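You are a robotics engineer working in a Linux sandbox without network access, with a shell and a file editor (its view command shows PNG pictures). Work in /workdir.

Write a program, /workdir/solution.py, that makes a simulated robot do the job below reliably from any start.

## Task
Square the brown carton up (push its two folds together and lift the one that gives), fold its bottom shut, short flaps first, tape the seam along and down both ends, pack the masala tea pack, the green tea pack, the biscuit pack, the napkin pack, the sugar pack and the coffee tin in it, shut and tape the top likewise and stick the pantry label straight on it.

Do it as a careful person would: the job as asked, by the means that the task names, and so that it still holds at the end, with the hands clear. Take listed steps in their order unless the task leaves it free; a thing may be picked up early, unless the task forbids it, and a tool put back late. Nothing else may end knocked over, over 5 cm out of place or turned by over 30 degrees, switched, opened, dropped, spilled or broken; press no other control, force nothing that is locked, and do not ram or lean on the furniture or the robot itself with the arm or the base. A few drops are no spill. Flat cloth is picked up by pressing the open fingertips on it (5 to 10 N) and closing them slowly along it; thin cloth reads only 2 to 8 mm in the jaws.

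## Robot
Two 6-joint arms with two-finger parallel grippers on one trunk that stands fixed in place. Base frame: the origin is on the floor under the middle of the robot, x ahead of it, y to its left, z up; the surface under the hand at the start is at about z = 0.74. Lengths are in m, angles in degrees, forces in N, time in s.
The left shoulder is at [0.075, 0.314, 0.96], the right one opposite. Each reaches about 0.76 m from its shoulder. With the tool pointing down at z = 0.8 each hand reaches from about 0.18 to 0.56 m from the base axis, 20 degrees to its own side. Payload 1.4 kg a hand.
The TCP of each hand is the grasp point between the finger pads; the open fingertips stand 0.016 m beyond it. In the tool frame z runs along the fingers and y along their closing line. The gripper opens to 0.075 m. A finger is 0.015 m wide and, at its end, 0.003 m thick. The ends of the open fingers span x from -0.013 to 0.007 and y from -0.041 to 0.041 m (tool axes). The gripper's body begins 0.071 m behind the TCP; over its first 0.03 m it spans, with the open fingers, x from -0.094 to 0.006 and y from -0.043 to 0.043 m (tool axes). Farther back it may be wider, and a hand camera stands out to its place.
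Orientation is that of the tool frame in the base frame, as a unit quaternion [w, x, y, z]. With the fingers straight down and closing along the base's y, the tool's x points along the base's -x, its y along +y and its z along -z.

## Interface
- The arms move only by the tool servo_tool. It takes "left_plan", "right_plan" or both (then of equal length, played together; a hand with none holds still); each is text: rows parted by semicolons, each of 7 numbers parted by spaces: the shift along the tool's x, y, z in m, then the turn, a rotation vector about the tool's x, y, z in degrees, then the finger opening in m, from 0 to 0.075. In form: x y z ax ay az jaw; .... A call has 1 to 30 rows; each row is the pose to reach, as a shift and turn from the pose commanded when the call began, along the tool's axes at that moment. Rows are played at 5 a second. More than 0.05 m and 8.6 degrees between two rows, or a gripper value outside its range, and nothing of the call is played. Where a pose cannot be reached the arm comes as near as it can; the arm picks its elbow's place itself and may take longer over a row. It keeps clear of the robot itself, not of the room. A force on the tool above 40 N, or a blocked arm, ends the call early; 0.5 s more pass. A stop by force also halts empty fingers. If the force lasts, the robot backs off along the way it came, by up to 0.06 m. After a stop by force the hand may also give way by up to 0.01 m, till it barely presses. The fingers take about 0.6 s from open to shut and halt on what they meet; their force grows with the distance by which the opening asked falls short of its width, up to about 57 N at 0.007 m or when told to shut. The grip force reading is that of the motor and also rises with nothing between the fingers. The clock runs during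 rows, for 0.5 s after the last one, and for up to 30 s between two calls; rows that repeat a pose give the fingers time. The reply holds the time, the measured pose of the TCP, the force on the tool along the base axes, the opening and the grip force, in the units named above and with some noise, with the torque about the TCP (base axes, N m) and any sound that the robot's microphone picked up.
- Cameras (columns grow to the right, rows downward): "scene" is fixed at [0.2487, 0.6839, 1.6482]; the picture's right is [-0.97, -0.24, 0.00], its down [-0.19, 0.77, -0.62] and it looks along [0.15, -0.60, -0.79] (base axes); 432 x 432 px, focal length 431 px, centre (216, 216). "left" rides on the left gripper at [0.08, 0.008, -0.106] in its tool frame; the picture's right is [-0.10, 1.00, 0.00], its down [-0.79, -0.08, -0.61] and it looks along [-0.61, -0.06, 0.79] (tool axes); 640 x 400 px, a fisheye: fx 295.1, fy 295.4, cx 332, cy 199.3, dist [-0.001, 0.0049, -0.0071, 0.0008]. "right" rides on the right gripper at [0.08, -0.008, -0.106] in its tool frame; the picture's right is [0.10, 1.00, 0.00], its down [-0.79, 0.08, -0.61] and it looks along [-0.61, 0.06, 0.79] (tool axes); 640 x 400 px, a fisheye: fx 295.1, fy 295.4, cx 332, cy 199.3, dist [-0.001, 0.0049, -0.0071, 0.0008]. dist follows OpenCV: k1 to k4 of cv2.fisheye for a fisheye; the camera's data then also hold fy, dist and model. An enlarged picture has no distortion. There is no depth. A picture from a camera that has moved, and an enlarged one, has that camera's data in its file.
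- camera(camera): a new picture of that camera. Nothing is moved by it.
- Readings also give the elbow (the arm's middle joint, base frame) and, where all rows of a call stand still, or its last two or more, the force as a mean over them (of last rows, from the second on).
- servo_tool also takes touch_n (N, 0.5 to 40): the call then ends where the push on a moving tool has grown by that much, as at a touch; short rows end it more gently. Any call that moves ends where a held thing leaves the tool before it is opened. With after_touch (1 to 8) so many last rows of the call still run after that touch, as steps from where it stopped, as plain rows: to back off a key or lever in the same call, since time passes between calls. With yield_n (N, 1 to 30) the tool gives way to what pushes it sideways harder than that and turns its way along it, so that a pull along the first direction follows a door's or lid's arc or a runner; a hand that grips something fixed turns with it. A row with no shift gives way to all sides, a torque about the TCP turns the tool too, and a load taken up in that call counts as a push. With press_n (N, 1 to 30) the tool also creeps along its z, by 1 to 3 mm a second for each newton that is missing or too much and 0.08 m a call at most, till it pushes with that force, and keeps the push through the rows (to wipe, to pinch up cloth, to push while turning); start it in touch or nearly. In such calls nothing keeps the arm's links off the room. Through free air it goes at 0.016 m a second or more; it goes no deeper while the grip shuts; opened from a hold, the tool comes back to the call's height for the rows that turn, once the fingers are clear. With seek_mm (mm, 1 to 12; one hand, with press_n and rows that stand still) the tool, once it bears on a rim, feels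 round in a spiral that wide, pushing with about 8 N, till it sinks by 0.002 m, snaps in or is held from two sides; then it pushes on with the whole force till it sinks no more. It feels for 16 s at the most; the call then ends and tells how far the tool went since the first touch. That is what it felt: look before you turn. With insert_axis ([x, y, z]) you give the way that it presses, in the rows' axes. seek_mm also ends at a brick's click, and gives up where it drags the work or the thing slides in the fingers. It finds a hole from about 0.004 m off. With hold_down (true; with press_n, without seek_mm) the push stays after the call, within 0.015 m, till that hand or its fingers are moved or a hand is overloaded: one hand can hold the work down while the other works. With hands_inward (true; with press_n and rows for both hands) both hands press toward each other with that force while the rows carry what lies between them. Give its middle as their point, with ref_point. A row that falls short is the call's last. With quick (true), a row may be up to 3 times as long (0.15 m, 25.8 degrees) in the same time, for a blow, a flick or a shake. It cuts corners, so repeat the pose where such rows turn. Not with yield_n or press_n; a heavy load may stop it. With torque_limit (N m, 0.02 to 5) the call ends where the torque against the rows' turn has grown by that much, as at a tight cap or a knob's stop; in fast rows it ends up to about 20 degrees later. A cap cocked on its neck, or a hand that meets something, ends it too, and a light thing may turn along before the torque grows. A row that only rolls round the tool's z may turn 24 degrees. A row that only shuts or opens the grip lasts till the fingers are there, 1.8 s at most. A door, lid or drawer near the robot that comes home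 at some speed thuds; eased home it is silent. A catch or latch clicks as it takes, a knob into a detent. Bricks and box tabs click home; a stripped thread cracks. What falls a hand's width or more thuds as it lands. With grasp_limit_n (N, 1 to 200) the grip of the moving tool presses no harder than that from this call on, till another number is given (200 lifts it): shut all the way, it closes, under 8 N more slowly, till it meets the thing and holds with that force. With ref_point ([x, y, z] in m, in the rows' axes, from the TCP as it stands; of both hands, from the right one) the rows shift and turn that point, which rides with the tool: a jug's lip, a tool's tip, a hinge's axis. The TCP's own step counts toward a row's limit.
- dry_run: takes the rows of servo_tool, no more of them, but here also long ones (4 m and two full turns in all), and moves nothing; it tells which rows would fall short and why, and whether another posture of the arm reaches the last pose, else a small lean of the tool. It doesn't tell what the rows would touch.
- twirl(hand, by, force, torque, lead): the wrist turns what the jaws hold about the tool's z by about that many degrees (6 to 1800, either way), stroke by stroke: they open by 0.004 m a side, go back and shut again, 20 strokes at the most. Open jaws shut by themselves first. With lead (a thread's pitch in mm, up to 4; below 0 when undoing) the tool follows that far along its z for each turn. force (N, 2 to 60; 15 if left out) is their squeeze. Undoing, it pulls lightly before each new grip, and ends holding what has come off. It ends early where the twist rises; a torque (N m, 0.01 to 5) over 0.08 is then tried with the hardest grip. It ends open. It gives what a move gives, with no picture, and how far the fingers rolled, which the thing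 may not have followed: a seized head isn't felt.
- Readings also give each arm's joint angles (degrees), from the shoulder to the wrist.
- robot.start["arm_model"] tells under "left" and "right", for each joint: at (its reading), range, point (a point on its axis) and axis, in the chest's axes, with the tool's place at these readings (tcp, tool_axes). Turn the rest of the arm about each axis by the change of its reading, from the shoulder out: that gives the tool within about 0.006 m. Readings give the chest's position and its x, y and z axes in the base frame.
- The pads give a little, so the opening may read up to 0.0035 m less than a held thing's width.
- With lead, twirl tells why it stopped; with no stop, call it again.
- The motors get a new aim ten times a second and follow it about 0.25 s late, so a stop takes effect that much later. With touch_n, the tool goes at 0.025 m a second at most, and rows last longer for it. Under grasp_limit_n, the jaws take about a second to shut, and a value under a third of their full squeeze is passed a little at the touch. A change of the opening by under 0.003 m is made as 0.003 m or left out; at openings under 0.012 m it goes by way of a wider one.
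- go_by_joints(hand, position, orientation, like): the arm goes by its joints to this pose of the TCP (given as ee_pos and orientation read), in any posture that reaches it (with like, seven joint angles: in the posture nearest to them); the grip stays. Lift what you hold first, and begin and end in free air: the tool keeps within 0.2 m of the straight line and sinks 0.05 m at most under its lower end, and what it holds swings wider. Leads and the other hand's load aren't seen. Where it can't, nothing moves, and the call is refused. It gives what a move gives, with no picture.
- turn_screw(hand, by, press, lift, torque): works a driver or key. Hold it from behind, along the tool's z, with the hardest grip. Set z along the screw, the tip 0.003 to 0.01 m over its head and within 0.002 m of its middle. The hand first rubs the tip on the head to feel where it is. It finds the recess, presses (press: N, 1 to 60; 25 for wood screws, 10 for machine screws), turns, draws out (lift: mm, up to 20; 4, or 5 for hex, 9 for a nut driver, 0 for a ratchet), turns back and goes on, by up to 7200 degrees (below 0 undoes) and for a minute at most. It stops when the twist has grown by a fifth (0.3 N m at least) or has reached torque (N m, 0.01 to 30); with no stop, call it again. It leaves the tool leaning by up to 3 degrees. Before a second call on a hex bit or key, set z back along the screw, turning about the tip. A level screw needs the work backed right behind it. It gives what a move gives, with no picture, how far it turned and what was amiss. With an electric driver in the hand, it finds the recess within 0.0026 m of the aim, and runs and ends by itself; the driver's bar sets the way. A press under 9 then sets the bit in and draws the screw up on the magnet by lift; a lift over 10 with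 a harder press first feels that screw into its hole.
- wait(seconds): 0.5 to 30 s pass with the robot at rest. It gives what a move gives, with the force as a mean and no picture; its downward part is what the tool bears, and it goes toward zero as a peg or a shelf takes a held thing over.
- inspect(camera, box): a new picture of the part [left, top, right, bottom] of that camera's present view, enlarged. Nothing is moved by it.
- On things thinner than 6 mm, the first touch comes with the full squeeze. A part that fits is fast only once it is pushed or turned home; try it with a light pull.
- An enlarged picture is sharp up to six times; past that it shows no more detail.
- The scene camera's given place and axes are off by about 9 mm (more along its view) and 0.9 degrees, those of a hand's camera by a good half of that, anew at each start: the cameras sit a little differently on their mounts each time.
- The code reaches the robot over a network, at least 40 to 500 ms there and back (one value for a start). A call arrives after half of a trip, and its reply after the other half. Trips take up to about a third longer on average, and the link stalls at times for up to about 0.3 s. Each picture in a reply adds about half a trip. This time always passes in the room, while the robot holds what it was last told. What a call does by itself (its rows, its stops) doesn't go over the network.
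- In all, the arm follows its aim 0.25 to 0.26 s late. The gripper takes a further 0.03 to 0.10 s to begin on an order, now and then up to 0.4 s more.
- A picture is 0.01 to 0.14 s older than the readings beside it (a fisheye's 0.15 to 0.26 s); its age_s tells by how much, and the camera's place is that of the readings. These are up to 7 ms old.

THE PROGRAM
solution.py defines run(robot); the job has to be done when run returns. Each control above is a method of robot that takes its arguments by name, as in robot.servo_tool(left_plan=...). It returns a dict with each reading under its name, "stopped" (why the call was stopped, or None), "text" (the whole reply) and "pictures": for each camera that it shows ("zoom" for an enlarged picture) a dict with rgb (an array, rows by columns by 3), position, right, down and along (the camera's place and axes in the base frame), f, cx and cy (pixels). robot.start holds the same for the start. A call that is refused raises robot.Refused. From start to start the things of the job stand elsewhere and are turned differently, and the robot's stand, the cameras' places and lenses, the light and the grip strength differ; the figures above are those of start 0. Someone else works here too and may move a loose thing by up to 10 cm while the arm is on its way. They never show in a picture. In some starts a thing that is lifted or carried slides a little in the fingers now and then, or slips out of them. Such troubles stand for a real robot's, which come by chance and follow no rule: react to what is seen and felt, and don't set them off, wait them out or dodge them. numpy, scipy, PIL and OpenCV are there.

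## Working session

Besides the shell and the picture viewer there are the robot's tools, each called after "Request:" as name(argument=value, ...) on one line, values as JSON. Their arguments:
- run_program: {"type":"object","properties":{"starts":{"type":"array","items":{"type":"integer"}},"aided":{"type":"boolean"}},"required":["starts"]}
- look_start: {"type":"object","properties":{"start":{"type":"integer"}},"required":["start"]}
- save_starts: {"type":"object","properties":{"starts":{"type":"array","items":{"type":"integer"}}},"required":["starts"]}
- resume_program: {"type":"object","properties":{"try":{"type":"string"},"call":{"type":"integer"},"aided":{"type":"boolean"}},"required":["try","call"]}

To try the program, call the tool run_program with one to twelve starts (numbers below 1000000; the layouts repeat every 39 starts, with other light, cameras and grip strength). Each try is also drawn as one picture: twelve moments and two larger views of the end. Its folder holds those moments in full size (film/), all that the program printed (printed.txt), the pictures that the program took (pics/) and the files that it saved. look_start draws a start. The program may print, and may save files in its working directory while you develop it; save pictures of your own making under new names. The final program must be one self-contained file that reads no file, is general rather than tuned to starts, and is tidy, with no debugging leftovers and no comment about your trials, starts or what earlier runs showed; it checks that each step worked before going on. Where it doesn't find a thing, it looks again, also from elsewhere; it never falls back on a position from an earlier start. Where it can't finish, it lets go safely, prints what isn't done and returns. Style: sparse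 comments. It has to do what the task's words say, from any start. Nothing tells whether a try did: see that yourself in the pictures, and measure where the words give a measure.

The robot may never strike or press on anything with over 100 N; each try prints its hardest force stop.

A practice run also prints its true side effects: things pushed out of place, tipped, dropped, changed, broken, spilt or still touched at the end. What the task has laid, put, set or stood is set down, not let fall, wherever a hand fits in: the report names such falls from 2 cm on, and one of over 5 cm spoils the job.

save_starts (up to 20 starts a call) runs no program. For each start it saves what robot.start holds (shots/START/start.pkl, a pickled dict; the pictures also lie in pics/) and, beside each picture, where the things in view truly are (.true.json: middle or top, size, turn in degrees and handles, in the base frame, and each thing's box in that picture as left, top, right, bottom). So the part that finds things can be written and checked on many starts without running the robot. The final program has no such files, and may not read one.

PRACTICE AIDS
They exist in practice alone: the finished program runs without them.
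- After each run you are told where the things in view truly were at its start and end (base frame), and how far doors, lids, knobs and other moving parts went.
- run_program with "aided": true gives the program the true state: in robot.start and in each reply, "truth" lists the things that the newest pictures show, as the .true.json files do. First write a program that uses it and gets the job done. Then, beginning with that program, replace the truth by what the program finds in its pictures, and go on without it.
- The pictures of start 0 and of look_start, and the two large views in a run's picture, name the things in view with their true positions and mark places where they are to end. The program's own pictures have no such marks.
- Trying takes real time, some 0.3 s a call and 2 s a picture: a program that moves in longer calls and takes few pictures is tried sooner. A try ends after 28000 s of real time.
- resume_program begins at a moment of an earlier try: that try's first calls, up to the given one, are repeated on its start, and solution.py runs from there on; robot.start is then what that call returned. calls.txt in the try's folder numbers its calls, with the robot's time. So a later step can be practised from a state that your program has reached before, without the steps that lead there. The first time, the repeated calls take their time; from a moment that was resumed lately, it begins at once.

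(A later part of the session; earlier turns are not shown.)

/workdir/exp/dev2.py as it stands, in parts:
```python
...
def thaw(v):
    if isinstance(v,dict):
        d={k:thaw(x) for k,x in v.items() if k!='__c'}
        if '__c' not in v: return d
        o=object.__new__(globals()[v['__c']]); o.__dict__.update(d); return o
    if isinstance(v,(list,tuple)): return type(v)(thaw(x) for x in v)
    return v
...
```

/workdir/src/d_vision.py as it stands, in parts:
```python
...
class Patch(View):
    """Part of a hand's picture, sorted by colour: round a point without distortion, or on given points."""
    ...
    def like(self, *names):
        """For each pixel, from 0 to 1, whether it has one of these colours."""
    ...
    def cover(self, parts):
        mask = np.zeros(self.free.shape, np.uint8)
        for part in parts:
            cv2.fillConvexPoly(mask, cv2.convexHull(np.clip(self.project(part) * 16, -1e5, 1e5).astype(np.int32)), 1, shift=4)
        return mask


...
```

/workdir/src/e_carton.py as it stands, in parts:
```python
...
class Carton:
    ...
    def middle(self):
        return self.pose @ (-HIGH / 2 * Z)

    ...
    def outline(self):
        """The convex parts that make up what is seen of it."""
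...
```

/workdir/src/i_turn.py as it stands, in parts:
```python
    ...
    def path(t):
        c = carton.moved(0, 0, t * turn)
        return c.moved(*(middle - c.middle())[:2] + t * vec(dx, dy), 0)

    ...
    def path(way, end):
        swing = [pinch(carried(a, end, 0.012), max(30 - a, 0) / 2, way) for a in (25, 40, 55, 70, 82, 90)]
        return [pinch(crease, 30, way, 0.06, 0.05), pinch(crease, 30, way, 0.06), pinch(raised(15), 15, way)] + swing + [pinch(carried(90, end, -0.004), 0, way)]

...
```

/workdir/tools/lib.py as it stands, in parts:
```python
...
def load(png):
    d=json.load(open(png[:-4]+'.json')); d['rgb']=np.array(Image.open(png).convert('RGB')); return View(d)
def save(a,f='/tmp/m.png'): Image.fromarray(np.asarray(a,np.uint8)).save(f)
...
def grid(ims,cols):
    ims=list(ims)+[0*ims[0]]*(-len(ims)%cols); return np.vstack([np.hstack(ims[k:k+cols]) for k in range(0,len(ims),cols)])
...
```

Request:
run_program(starts=[1,9,22,26], aided=true)

```text
start 1: the program crashed; ended at 155 s after 97 calls; force stops 0; side effects: none; picture: runs/076_start1/film.png
truly, at the start (base frame, m): brown carton middle [0.472, -0.022, 0.742], turned -91.0 degrees; masala tea pack middle [0.377, 0.191, 0.76], turned 21.0 degrees; brown carton inside top [0.428, -0.021, 0.828], turned -91.0 degrees; green tea pack middle [0.52, 0.388, 0.76], turned 103.0 degrees; biscuit pack middle [0.589, 0.2, 0.755], turned -115.0 degrees; napkin pack middle [0.385, 0.294, 0.753], turned -133.0 degrees; sugar pack middle [0.664, -0.095, 0.757], turned 129.0 degrees; coffee tin middle [0.691, 0.03, 0.76], turned 93.0 degrees; pantry label middle [0.819, -0.235, 0.815], turned -96.0 degrees; brown carton back bottom flap middle [0.375, -0.19, 0.752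], turned to 0.0 degrees (shut 90.0, open 0.0); brown carton front bottom flap middle [0.378, -0.02, 0.742], turned to 0.0 degrees (shut 90.0, open 0.0); brown carton back wall middle [0.469, -0.192, 0.752], turned to 178.0 degrees (shut 90.0, open 0.0); brown carton left bottom flap middle [0.383, 0.02, 0.749], turned to 0.0 degrees (shut 90.0, open 0.0); brown carton left wall middle [0.473, 0.018, 0.749], turned to 2.0 degrees (shut 90.0, open 0.0); brown carton back top flap middle [0.563, -0.193, 0.752], turned to 0.0 degrees (shut 90.0, open 0.0); brown carton front top flap middle [0.566, -0.024, 0.742], turned to 0.0 degrees (shut 90.0, open 0.0)
truly, at the end (base frame, m): brown carton middle [0.472, -0.022, 0.742], turned -91.0 degrees; masala tea pack middle [0.377, 0.191, 0.76], turned 21.0 degrees; brown carton inside top [0.428, -0.021, 0.828], turned -91.0 degrees; green tea pack middle [0.52, 0.388, 0.76], turned 103.0 degrees; biscuit pack middle [0.631, 0.265, 0.755], turned -113.0 degrees; napkin pack middle [0.385, 0.294, 0.753], turned -133.0 degrees; sugar pack middle [0.664, -0.095, 0.757], turned 129.0 degrees; coffee tin middle [0.691, 0.03, 0.76], turned 93.0 degrees; pantry label middle [0.819, -0.235, 0.815], turned -96.0 degrees; red tape gun middle [0.486, -0.414, 0.769], turned 5.0 degrees; brown carton right bottom flap middle [0.379, -0.23, 0.745], turned to -0.0 degrees (shut 90.0, open 0.0); brown carton back bottom flap middle [0.375, -0.19, 0.752], turned to 0.0 degrees (shut 90.0, open 0.0); brown carton right wall middle [0.469, -0.232, 0.745], turned to 2.0 degrees (shut 90.0, open 0.0); brown carton back wall middle [0.469, -0.192, 0.752], turned to 178.0 degrees (shut 90.0, open 0.0); fuse carrier middle [0.393, 0.8, 0.765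], turned 180.0 degrees; brown carton right top flap middle [0.559, -0.233, 0.745], turned to -0.0 degrees (shut 90.0, open 0.0)
truly, parts that move: brown carton back bottom flap turns from 90 (shut) to 0 (open) degrees: 0 at the start, 0 to 0 on the way, 0 at the end; brown carton front bottom flap turns from 90 (shut) to 0 (open) degrees: 0 at the start, 0 to 0 on the way, 0 at the end; brown carton back wall turns from 90 (shut) to 0 (open) degrees: 178 at the start, 178 to 178 on the way, 178 at the end; brown carton left bottom flap turns from 90 (shut) to 0 (open) degrees: 0 at the start, 0 to 0 on the way, 0 at the end; brown carton left wall turns from 90 (shut) to 0 (open) degrees: 2 at the start, 2 to 2 on the way, 2 at the end; brown carton back top flap turns from 90 (shut) to 0 (open) degrees: 0 at the start, 0 to 0 on the way, 0 at the end; brown carton front top flap turns from 90 (shut) to 0 (open) degrees: 0 at the start, 0 to 0 on the way, 0 at the end; brown carton left top flap turns from 90 (shut) to 0 (open) degrees: 0 at the start, 0 to 0 on the way, 0 at the end
label [-19, 2] -0.3 | gun [-6, -1] -0.2 | sheet [-6, -6] 0.4 | mas [-6, 0] -0.2 | gre [-5, -2] -2.0 | bis [-50, -67] -4.5 | cof [-10, -3] -0.0 | sug [-12, -2] 4.0 | nap [-5, -3] 11.4
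[ 0.32294318 -0.47107791] [0.8608173 0.49     ]
[stock call 95 t=154 real 104]
t154 c97 see_sheet [0.298, -0.179] 90 err [-174, -158] 91.3 
Traceback (most recent call last):
  File "solution.py", line 1878, in run
    make_room(g,S); mark(g,'room',S)
    ~~~~~~~~~^^^^^
  File "solution.py", line 1394, in make_room
    slide_sheet(rig, scene, square)
    ~~~~~~~~~~~^^^^^^^^^^^^^^^^^^^^
  File "solution.py", line 1328, in slide_sheet
    raise Failed('the flat carton is out of reach')
<run_path>.Failed: the flat carton is out of reach

start 9: the program crashed; ended at 468 s after 281 calls; force stops 0; side effects: none; picture: runs/076_start9/film.png
truly, at the start (base frame, m): brown carton middle [0.267, -0.063, 0.742], turned -86.0 degrees; masala tea pack middle [0.397, 0.137, 0.76], turned -7.0 degrees; brown carton inside top [0.223, -0.067, 0.828], turned -86.0 degrees; green tea pack middle [0.26, 0.286, 0.76], turned 85.0 degrees; biscuit pack middle [0.516, 0.257, 0.755], turned -78.0 degrees; napkin pack middle [0.491, 0.026, 0.753], turned 175.0 degrees; sugar pack middle [0.391, 0.209, 0.757], turned -176.0 degrees; coffee tin middle [0.527, -0.095, 0.76], turned -60.0 degrees; pantry label middle [0.534, -0.308, 0.815], turned -85.0 degrees; brown carton front top flap middle [0.361, -0.056, 0.742], turned to 0.0 degrees (shut 90.0, open 0.0); brown carton left top flap middle [0.354, -0.017, 0.749], turned to 0.0 degrees (shut 90.0, open 0.0); brown carton left wall middle [0.264, -0.023, 0.749], turned to 2.0 degrees (shut 90.0, open 0.0); brown carton back top flap middle [0.374, -0.226, 0.752], turned to 0.0 degrees (shut 90.0, open 0.0); brown carton back wall middle [0.28, -0.233, 0.752], turned to 178.0 degrees (shut 90.0, open 0.0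); brown carton front bottom flap middle [0.174, -0.071, 0.742], turned to 0.0 degrees (shut 90.0, open 0.0); brown carton left bottom flap middle [0.174, -0.03, 0.749], turned to 0.0 degrees (shut 90.0, open 0.0)
truly, at the end (base frame, m): brown carton middle [0.413, 0.115, 0.742], turned -86.0 degrees; masala tea pack middle [0.467, 0.38, 0.76], turned -46.0 degrees; brown carton inside top [0.368, 0.112, 0.828], turned -86.0 degrees; green tea pack middle [0.252, 0.377, 0.76], turned 88.0 degrees; biscuit pack middle [0.562, 0.24, 0.755], turned -86.0 degrees; napkin pack middle [0.403, 0.378, 0.753], turned 134.0 degrees; sugar pack middle [0.34, 0.354, 0.757], turned 178.0 degrees; coffee tin middle [0.331, 0.399, 0.76], turned 8.0 degrees; pantry label middle [0.534, -0.308, 0.815], turned -85.0 degrees; red tape gun middle [0.432, -0.522, 0.769], turned 26.0 degrees; label feeder middle [0.56, -0.306, 0.777], turned -85.0 degrees; brown carton left bottom flap middle [0.32, 0.163, 0.79], turned to 0.4 degrees (shut 90.0, open 0.0); fuse carrier middle [0.243, 0.75, 0.765], turned 180.0 degrees; brown carton left wall middle [0.409, 0.169, 0.791], turned to 32.3 degrees (shut 90.0, open 0.0); parts board middle [0.243, 0.75, 0.757], turned -90.0 degrees; cover plate middle [0.403, 0.745, 0.753], turned -90.0 degrees
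truly, parts that move: brown carton front top flap turns from 90 (shut) to 0 (open) degrees: 0 at the start, 0 to 0.1 on the way, 0.1 at the end; brown carton left top flap turns from 90 (shut) to 0 (open) degrees: 0 at the start, 0 to 4.2 on the way, 1 at the end; brown carton left wall turns from 90 (shut) to 0 (open) degrees: 2 at the start, 2 to 106.7 on the way, 32.3 at the end; brown carton back top flap turns from 90 (shut) to 0 (open) degrees: 0 at the start, 0 to 0.4 on the way, 0.4 at the end; brown carton back wall turns from 90 (shut) to 0 (open) degrees: 178 at the start, 73.3 to 178 on the way, 147.7 at the end; brown carton front bottom flap turns from 90 (shut) to 0 (open) degrees: 0 at the start, 0 to 0 on the way, 0 at the end; brown carton left bottom flap turns from 90 (shut) to 0 (open) degrees: 0 at the start, 0 to 0.4 on the way, 0.4 at the end; brown carton back bottom flap turns from 90 (shut) to 0 (open) degrees: 0 at the start, 0 to 0 on the way, 0 at the end
.753] err [-4, -8] -1.0 
t217 c136 see_sheet [0.247, -0.071] 5 err [-20, -8] 0.3 
t276 c174 see_sheet [0.332, -0.061] -1 err [-16, -8] -1.0 
t280 c176 see_good sug True err [-6, -10] -7.2 
t287 c180 pick sug left (0, 0.0, 0) True w 0.0416 inhand [-10, 6, 12] believed [-3, 0, 11] 
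t294 c185 put sug True [0.34, 0.22, 0.757] err [-7, -3] -2.0 
t295 c187 see_good mas True err [-10, -7] 0.3 
t303 c192 pick mas left (0, 0.0, 0) True w 0.0452 inhand [-13, 6, 13] believed [-3, 0, 13] 
t312 c197 put mas True [0.45, 0.36, 0.76] err [-7, -5] 0.0 
t316 c199 see_good cof True err [-20, -8] 0.0 
t324 c204 pick cof left (30, 0.0, 0) True w 0.0483 inhand [-15, 17, 17] believed [-7, 0, 11] 
t336 c209 put cof True [0.32, 0.37, 0.76] err [-14, -8] -0.0 
[room call 210 t=337 real 204]
t364 c229 see_sheet [0.332, -0.061] -1 err [-16, -9] -1.0 
floor -0.0004146224527757696 sag 0.005261139084764124 tip [ 0.00439006 -0.27940314  0.00930987]
  pop l F[-1, 4, 7] w0.0 r F[0, -11, 2] w0.075 M [0.351, -0.116, 0.798] rv [-10, 0, 1] th 13  
[ 0.00319995 -0.25688861  0.11192824]
  100 l F[-2, 4, 6] w0.0 r F[-1, -2, 9] w0.0747 M [0.35, -0.024, 0.828] rv [1, 0, 0] th 107 lt=4 
  135 l F[-1, -1, -1] w0.0 r F[1, -2, 2] w0.075 M [0.349, 0.114, 0.809] rv [0, 0, -1] th 50  
  held l F[-1, 0, -1] w0.0 M [0.349, 0.111, 0.806] rv [0, 0, -1] th 48  
t443 c269 see_carton q0.83 at [0.335, 0.099, 0.828] yaw -1.8 err [-14, -6, 25] -0.9 skew 7.0/-46.7 [0, 0, 0, 0]  
[square call 270 t=444 real 266]
t468 c281 see_carton q0.74 at [0.404, 0.038, 0.789] yaw 4.5 err [-13, -4, 0] 1.7 skew -57.0/-57.7 [0, 0, 0, 0]  
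Traceback (most recent call last):
  File "solution.py", line 1884, in run
    bring(g,S,flat((0.43,-0.03,0),TABLE),skew=True); mark(g,'lying',S)
    ~~~~~^^^^^^^^^^^^^^^^^^^^^^^^^^^^^^^^^^^^^^^^^^
  File "solution.py", line 1465, in bring
    shove(rig, scene, *miss, np.clip(turn, -70, 70))
    ~~~~~^^^^^^^^^^^^^^^^^^^^^^^^^^^^^^^^^^^^^^^^^^^
  File "solution.py", line 1445, in shove
    tips = {hand: plan_tips(rig, carton, hand, side, path, turn) for hand, side in zip(HANDS, sides)}
                  ~~~~~~~~~^^^^^^^^^^^^^^^^^^^^^^^^^^^^^^^^^^^^^
  File "solution.py", line 1431, in plan_tips
    raise Failed('the carton is out of reach')
<run_path>.Failed: the carton is out of reach

start 22: the program ran to its end; ended at 401 s after 224 calls; force stops 0; side effects: none; picture: runs/076_start22/film.png
truly, at the start (base frame, m): masala tea pack middle [0.262, 0.278, 0.76], turned 20.0 degrees; brown carton inside top [0.37, 0.083, 0.828], turned -118.0 degrees; green tea pack middle [0.305, 0.399, 0.76], turned -102.0 degrees; biscuit pack middle [0.47, 0.269, 0.755], turned 77.0 degrees; napkin pack middle [0.578, 0.314, 0.753], turned 2.0 degrees; sugar pack middle [0.415, 0.375, 0.757], turned -99.0 degrees; coffee tin middle [0.554, 0.389, 0.76], turned 28.0 degrees; pantry label middle [0.66, -0.217, 0.815], turned -95.0 degrees; brown carton back bottom flap middle [0.248, -0.045, 0.752], turned to 0.0 degrees (shut 90.0, open 0.0); brown carton back wall middle [0.331, -0.088, 0.752], turned to 178.0 degrees (shut 90.0, open 0.0); brown carton front bottom flap middle [0.327, 0.106, 0.742], turned to 0.0 degrees (shut 90.0, open 0.0); brown carton left bottom flap middle [0.349, 0.139, 0.749], turned to 0.0 degrees (shut 90.0, open 0.0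); brown carton back top flap middle [0.414, -0.132, 0.752], turned to 0.0 degrees (shut 90.0, open 0.0); brown carton left wall middle [0.429, 0.097, 0.749], turned to 2.0 degrees (shut 90.0, open 0.0); brown carton front top flap middle [0.493, 0.018, 0.742], turned to 0.0 degrees (shut 90.0, open 0.0); brown carton left top flap middle [0.508, 0.056, 0.749], turned to 0.0 degrees (shut 90.0, open 0.0)
truly, at the end (base frame, m): brown carton middle [0.305, 0.03, 0.876], turned -86.0 degrees; masala tea pack middle [0.262, 0.278, 0.76], turned 20.0 degrees; green tea pack middle [0.305, 0.399, 0.76], turned -102.0 degrees; biscuit pack middle [0.47, 0.269, 0.755], turned 77.0 degrees; napkin pack middle [0.578, 0.314, 0.753], turned 2.0 degrees; sugar pack middle [0.415, 0.375, 0.757], turned -99.0 degrees; coffee tin middle [0.554, 0.389, 0.76], turned 28.0 degrees; pantry label middle [0.66, -0.217, 0.815], turned -95.0 degrees; red tape gun middle [0.419, -0.396, 0.769], turned -4.0 degrees; brown carton right bottom flap middle [0.393, -0.129, 0.966], turned to -0.0 degrees (shut 90.0, open 0.0); brown carton left bottom flap middle [0.378, 0.123, 0.966], turned to 0.0 degrees (shut 90.0, open 0.0); brown carton right wall middle [0.393, -0.13, 0.876], turned to 62.8 degrees (shut 90.0, open 0.0); brown carton left wall middle [0.378, 0.123, 0.876], turned to 62.8 degrees (shut 90.0, open 0.0); brown carton right top flap middle [0.393, -0.129, 0.787], turned to 0.7 degrees (shut 90.0, open 0.0); brown carton left top flap middle [0.378, 0.123, 0.787], turned to -0.1 degrees (shut 90.0, open 0.0); brown carton back bottom flap middle [0.465, -0.036, 0.97], turned to 0.3 degrees (shut 90.0, open 0.0)
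truly, parts that move: brown carton back bottom flap turns from 90 (shut) to 0 (open) degrees: 0 at the start, -13.5 to 3.1 on the way, 0.3 at the end; brown carton back wall turns from 90 (shut) to 0 (open) degrees: 178 at the start, 45 to 178 on the way, 117.2 at the end; brown carton front bottom flap turns from 90 (shut) to 0 (open) degrees: 0 at the start, 0 to 0.1 on the way, 0.1 at the end; brown carton left bottom flap turns from 90 (shut) to 0 (open) degrees: 0 at the start, 0 to 0 on the way, 0 at the end; brown carton back top flap turns from 90 (shut) to 0 (open) degrees: 0 at the start, -0.1 to 0.6 on the way, 0.6 at the end; brown carton left wall turns from 90 (shut) to 0 (open) degrees: 2 at the start, 2 to 135 on the way, 62.8 at the end; brown carton front top flap turns from 90 (shut) to 0 (open) degrees: 0 at the start, 0 to 0.1 on the way, 0.1 at the end; brown carton left top flap turns from 90 (shut) to 0 (open) degrees: 0 at the start, -0.1 to 2.4 on the way, -0.1 at the end
label [-14, -4] -0.4 | gun [-14, -3] -0.4 | sheet [-9, 1] -0.9 | mas [-13, 0] -0.1 | gre [-12, -1] -0.3 | bis [-11, -2] -0.5 | cof [-10, -3] 0.0 | sug [-9, -3] -5.9 | nap [-13, -1] 0.4
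[ 0.19       -0.47331009] [0.70678447 0.54      ]
[stock call 93 t=152 real 103]
t178 c111 see_sheet [0.4, 0.062] -29 err [-10, 1] -0.6 
t235 c147 see_sheet [0.349, 0.026] -3 err [-12, -4] -0.5 
[room call 148 t=236 real 148]
t262 c166 see_sheet [0.349, 0.026] -3 err [-12, -4] 0.1 
floor 0.00031172986587215746 sag 0.0014656232170917743 tip [-0.0027807  -0.279158    0.00961475]
  pop l F[-1, 3, 6] w0.0 r F[-1, -7, 1] w0.0747 M [0.359, -0.021, 0.801] rv [0, 0, -3] th 42  
[-0.00081625 -0.23296695  0.11981748]
  100 l F[-1, 3, 4] w0.0 r F[-4, -4, 7] w0.074 M [0.363, 0.057, 0.828] rv [1, 0, -3] th 102 lt=2 
  135 l F[-3, -2, -1] w0.0 r F[-2, -6, 10] w0.0744 M [0.365, 0.099, 0.803] rv [0, 0, -3] th 135  
  held l F[-1, 0, -1] w0.0 r F[-1, -4, 11] w0.0744 M [0.365, 0.1, 0.803] rv [0, 0, -3] th 135  
t324 c189 see_carton q0.89 at [0.342, 0.037, 0.828] yaw -6.9 err [-19, -2, 0] -3.9 skew -1.1/-1.7 [0, 0, 0, 0]  
[square call 190 t=326 real 196]
t346 c199 see_carton q0.92 at [0.413, -0.022, 0.824] yaw 6.0 err [-26, 1, 1] -1.7 skew -19.1/-22.2 [0, 0, 0, 0]  
t366 c210 see_carton q0.91 at [0.425, -0.029, 0.821] yaw 3.0 err [-26, 1, 1] -1.0 skew -24.4/-26.9 [0, 0, 0, 0]  
[lying call 211 t=368 real 219]
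  pinched l F[2, -2, 0] w0.003 M [0.477, -0.03, 0.843] rv [-1, 13, 7] th 65 bb=-14 
  hang l F[1, 0, 2] w0.003 M [0.383, -0.004, 0.877] rv [-2, 90, 4] th 63 bb=3 
  down l F[3, 0, 9] w0.003 M [0.385, -0.003, 0.875] rv [-3, 90, 3] th 63 bb=3 
True
t399 c223 see_carton q0.85 at [0.366, 0.005, 0.876] yaw 4.9 err [-19, 8, -1] 1.0 skew -29.9/-27.2 [0, 0, 0, 0]  
[stands call 224 t=401 real 236]

start 26: the program crashed; ended at 145 s after 100 calls; force stops 0; side effects: none; picture: runs/076_start26/film.png
truly, at the start (base frame, m): brown carton middle [0.424, -0.087, 0.742], turned -91.0 degrees; masala tea pack middle [0.293, 0.08, 0.76], turned 8.0 degrees; brown carton inside top [0.38, -0.086, 0.828], turned -91.0 degrees; green tea pack middle [0.352, 0.306, 0.76], turned 34.0 degrees; biscuit pack middle [0.395, 0.134, 0.755], turned -73.0 degrees; napkin pack middle [0.507, 0.179, 0.753], turned -116.0 degrees; sugar pack middle [0.606, -0.123, 0.757], turned -158.0 degrees; coffee tin middle [0.288, 0.172, 0.76], turned 135.0 degrees; pantry label middle [0.734, -0.294, 0.815], turned -113.0 degrees; brown carton right bottom flap middle [0.33, -0.295, 0.745], turned to -0.0 degrees (shut 90.0, open 0.0); brown carton back bottom flap middle [0.327, -0.255, 0.752], turned to 0.0 degrees (shut 90.0, open 0.0); fuse carrier middle [0.293, 0.7, 0.765], turned 180.0 degrees; parts board middle [0.293, 0.7, 0.757], turned -90.0 degrees; brown carton back wall middle [0.421, -0.257, 0.752], turned to 178.0 degrees (shut 90.0, open 0.0); red tape gun middle [0.51, -0.56, 0.769], turned 0.0 degrees; cover plate middle [0.453, 0.695, 0.753], turned -90.0 degrees
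truly, at the end (base frame, m): masala tea pack middle [0.293, 0.08, 0.76], turned 8.0 degrees; brown carton inside top [0.38, -0.086, 0.828], turned -91.0 degrees; green tea pack middle [0.352, 0.306, 0.76], turned 34.0 degrees; biscuit pack middle [0.395, 0.134, 0.755], turned -73.0 degrees; napkin pack middle [0.507, 0.179, 0.753], turned -116.0 degrees; sugar pack middle [0.606, -0.123, 0.757], turned -158.0 degrees; coffee tin middle [0.288, 0.172, 0.76], turned 135.0 degrees; pantry label middle [0.734, -0.294, 0.815], turned -113.0 degrees; brown carton right bottom flap middle [0.33, -0.295, 0.745], turned to -0.0 degrees (shut 90.0, open 0.0); brown carton back bottom flap middle [0.327, -0.255, 0.752], turned to 0.0 degrees (shut 90.0, open 0.0); brown carton right wall middle [0.42, -0.297, 0.745], turned to 2.0 degrees (shut 90.0, open 0.0); parts board middle [0.293, 0.7, 0.757], turned -90.0 degrees; red tape gun middle [0.51, -0.56, 0.769], turned 0.0 degrees; brown carton back wall middle [0.421, -0.257, 0.752], turned to 178.0 degrees (shut 90.0, open 0.0); cover plate middle [0.453, 0.695, 0.753], turned -90.0 degrees; brown carton back top flap middle [0.515, -0.258, 0.752], turned to 0.0 degrees (shut 90.0, open 0.0)
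truly, parts that move: brown carton right bottom flap turns from 90 (shut) to 0 (open) degrees: -0 at the start, -0 to -0 on the way, -0 at the end; brown carton back bottom flap turns from 90 (shut) to 0 (open) degrees: 0 at the start, 0 to 0 on the way, 0 at the end; brown carton back wall turns from 90 (shut) to 0 (open) degrees: 178 at the start, 178 to 178 on the way, 178 at the end; brown carton left bottom flap turns from 90 (shut) to 0 (open) degrees: 0 at the start, 0 to 0 on the way, 0 at the end; brown carton front bottom flap turns from 90 (shut) to 0 (open) degrees: 0 at the start, 0 to 0 on the way, 0 at the end; brown carton left wall turns from 90 (shut) to 0 (open) degrees: 2 at the start, 2 to 2 on the way, 2 at the end; brown carton back top flap turns from 90 (shut) to 0 (open) degrees: 0 at the start, 0 to 0 on the way, 0 at the end; brown carton left top flap turns from 90 (shut) to 0 (open) degrees: 0 at the start, 0 to 0 on the way, 0 at the end
Traceback (most recent call last):
  File "solution.py", line 1877, in run
    g,S=stock(robot)
        ~~~~~^^^^^^^
  File "solution.py", line 1874, in stock
    S=Scene(g, views + more, calibrate(g, views + more, touches)); scene_errors(S,g.robot.T); print(S.low,S.high)
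  File "solution.py", line 946, in __init__
    self.goods[name] = self.sure(name, find_good(sight, name, self.boxes()))
                       ~~~~~~~~~^^^^^^^^^^^^^^^^^^^^^^^^^^^^^^^^^^^^^^^^^^^^
  File "solution.py", line 956, in sure
    raise Failed(f'the {name} was not found')
<run_path>.Failed: the napkin pack was not found
```

```bash
cd /workdir && cat > tools/cview.py <<'E'
import sys; sys.path.insert(0,'/workdir/tools')
from lib import *
ims=[]
for f in sys.argv[1:]:
    views,grey,guess,k,(C,q),T=thaw(pickle.load(open(f,'rb')))
    for v in views[:4]:
        p=Patch(v,grey[v.hand],C.middle(),0.24,400); im=p.rgb.copy(); im[~p.free]//=3
        m=p.cover(C.outline()); e=m-cv2.erode(m,np.ones((3,3),np.uint8)); ev=p.like('card')
        im[(ev>.5)&(m==0)&p.free]=(255,255,0); im[(ev<.5)&(m==1)&p.free]=(255,0,0); im[e>0]=(0,0,255); ims.append(im)
save(grid(ims,4))
E
ls runs/076_start22 runs/076_start1; python tools/cview.py runs/076_start22/carton_0189.pkl runs/076_start22/carton_0210.pkl runs/076_start22/carton_0223.pkl; python - <<'E'
from PIL import Image; import glob
m=Image.open('/tmp/m.png'); fs=sorted(glob.glob('/workdir/runs/076_start1/pics/*.png'))[-2:]
for i,f in enumerate(fs): m.paste(Image.open(f).resize((400,250)),(800+400*i,400))
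m.save('/tmp/m.png')
E
```

```text
runs/076_start1:
calls.txt
film
film.png
mark_stock.pkl
pics
printed.txt
solution.py
stock.pkl

runs/076_start22:
calls.txt
carton_0189.pkl
carton_0199.pkl
carton_0210.pkl
carton_0223.pkl
film
film.png
mark_lying.pkl
mark_room.pkl
mark_square.pkl
mark_stands.pkl
mark_stock.pkl
pics
printed.txt
solution.py
stock.pkl
```

View /tmp/m.png

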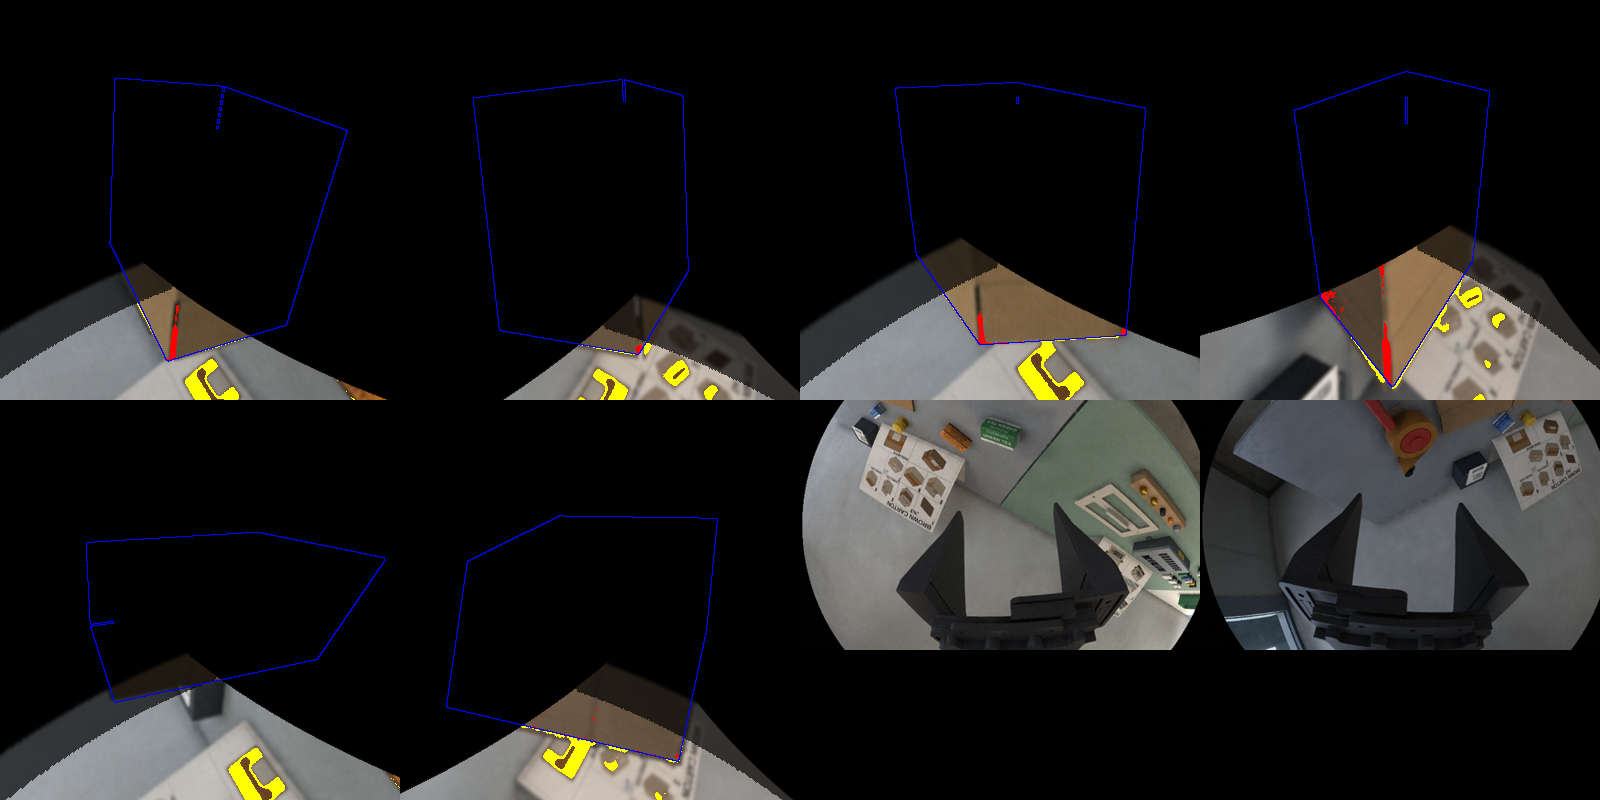

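```bash
cd /workdir && wc -l src/*.py exp/*.py tools/*.py
```

```text
   240 src/a_base.py
    42 src/a_view.py
   197 src/b_motion.py
   148 src/c_calibrate.py
   218 src/d_vision.py
    73 src/e_carton.py
   134 src/f_scene.py
   242 src/g_goods.py
   101 src/h_square.py
   122 src/i_turn.py
   114 src/j_flaps.py
   156 exp/dev.py
    88 exp/dev2.py
    26 exp/e1.py
    28 exp/e10.py
    20 exp/e11.py
    17 exp/e12.py
    22 exp/e13.py
     6 exp/e14.py
    28 exp/e15.py
    17 exp/e16.py
    15 exp/e17.py
    21 exp/e18.py
    27 exp/e19.py
    53 exp/e2.py
     9 exp/e20.py
    15 exp/e21.py
    23 exp/e22.py
     7 exp/e23.py
    23 exp/e24.py
    11 exp/e25.py
    10 exp/e26.py
    16 exp/e27.py
    18 exp/e28.py
    11 exp/e29.py
    15 exp/e3.py
    36 exp/e30.py
    29 exp/e31.py
     5 exp/e32.py
    23 exp/e33.py
    17 exp/e34.py
    14 exp/e35.py
    27 exp/e36.py
    14 exp/e37.py
    10 exp/e38.py
    11 exp/e39.py
    19 exp/e4.py
    37 exp/e5.py
    11 exp/e6.py
    19 exp/e7.py
    17 exp/e8.py
    13 exp/e9.py
   111 exp/steps.py
    21 tools/anchor.py
    69 tools/ba.py
    10 tools/cview.py
    56 tools/design.py
    48 tools/fitk.py
    37 tools/fitk2.py
    19 tools/layouts.py
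    56 tools/lib.py
    10 tools/mont.py
    36 tools/t_clear.py
    13 tools/vtest.py
     4 tools/zooms.py
  3105 total
```

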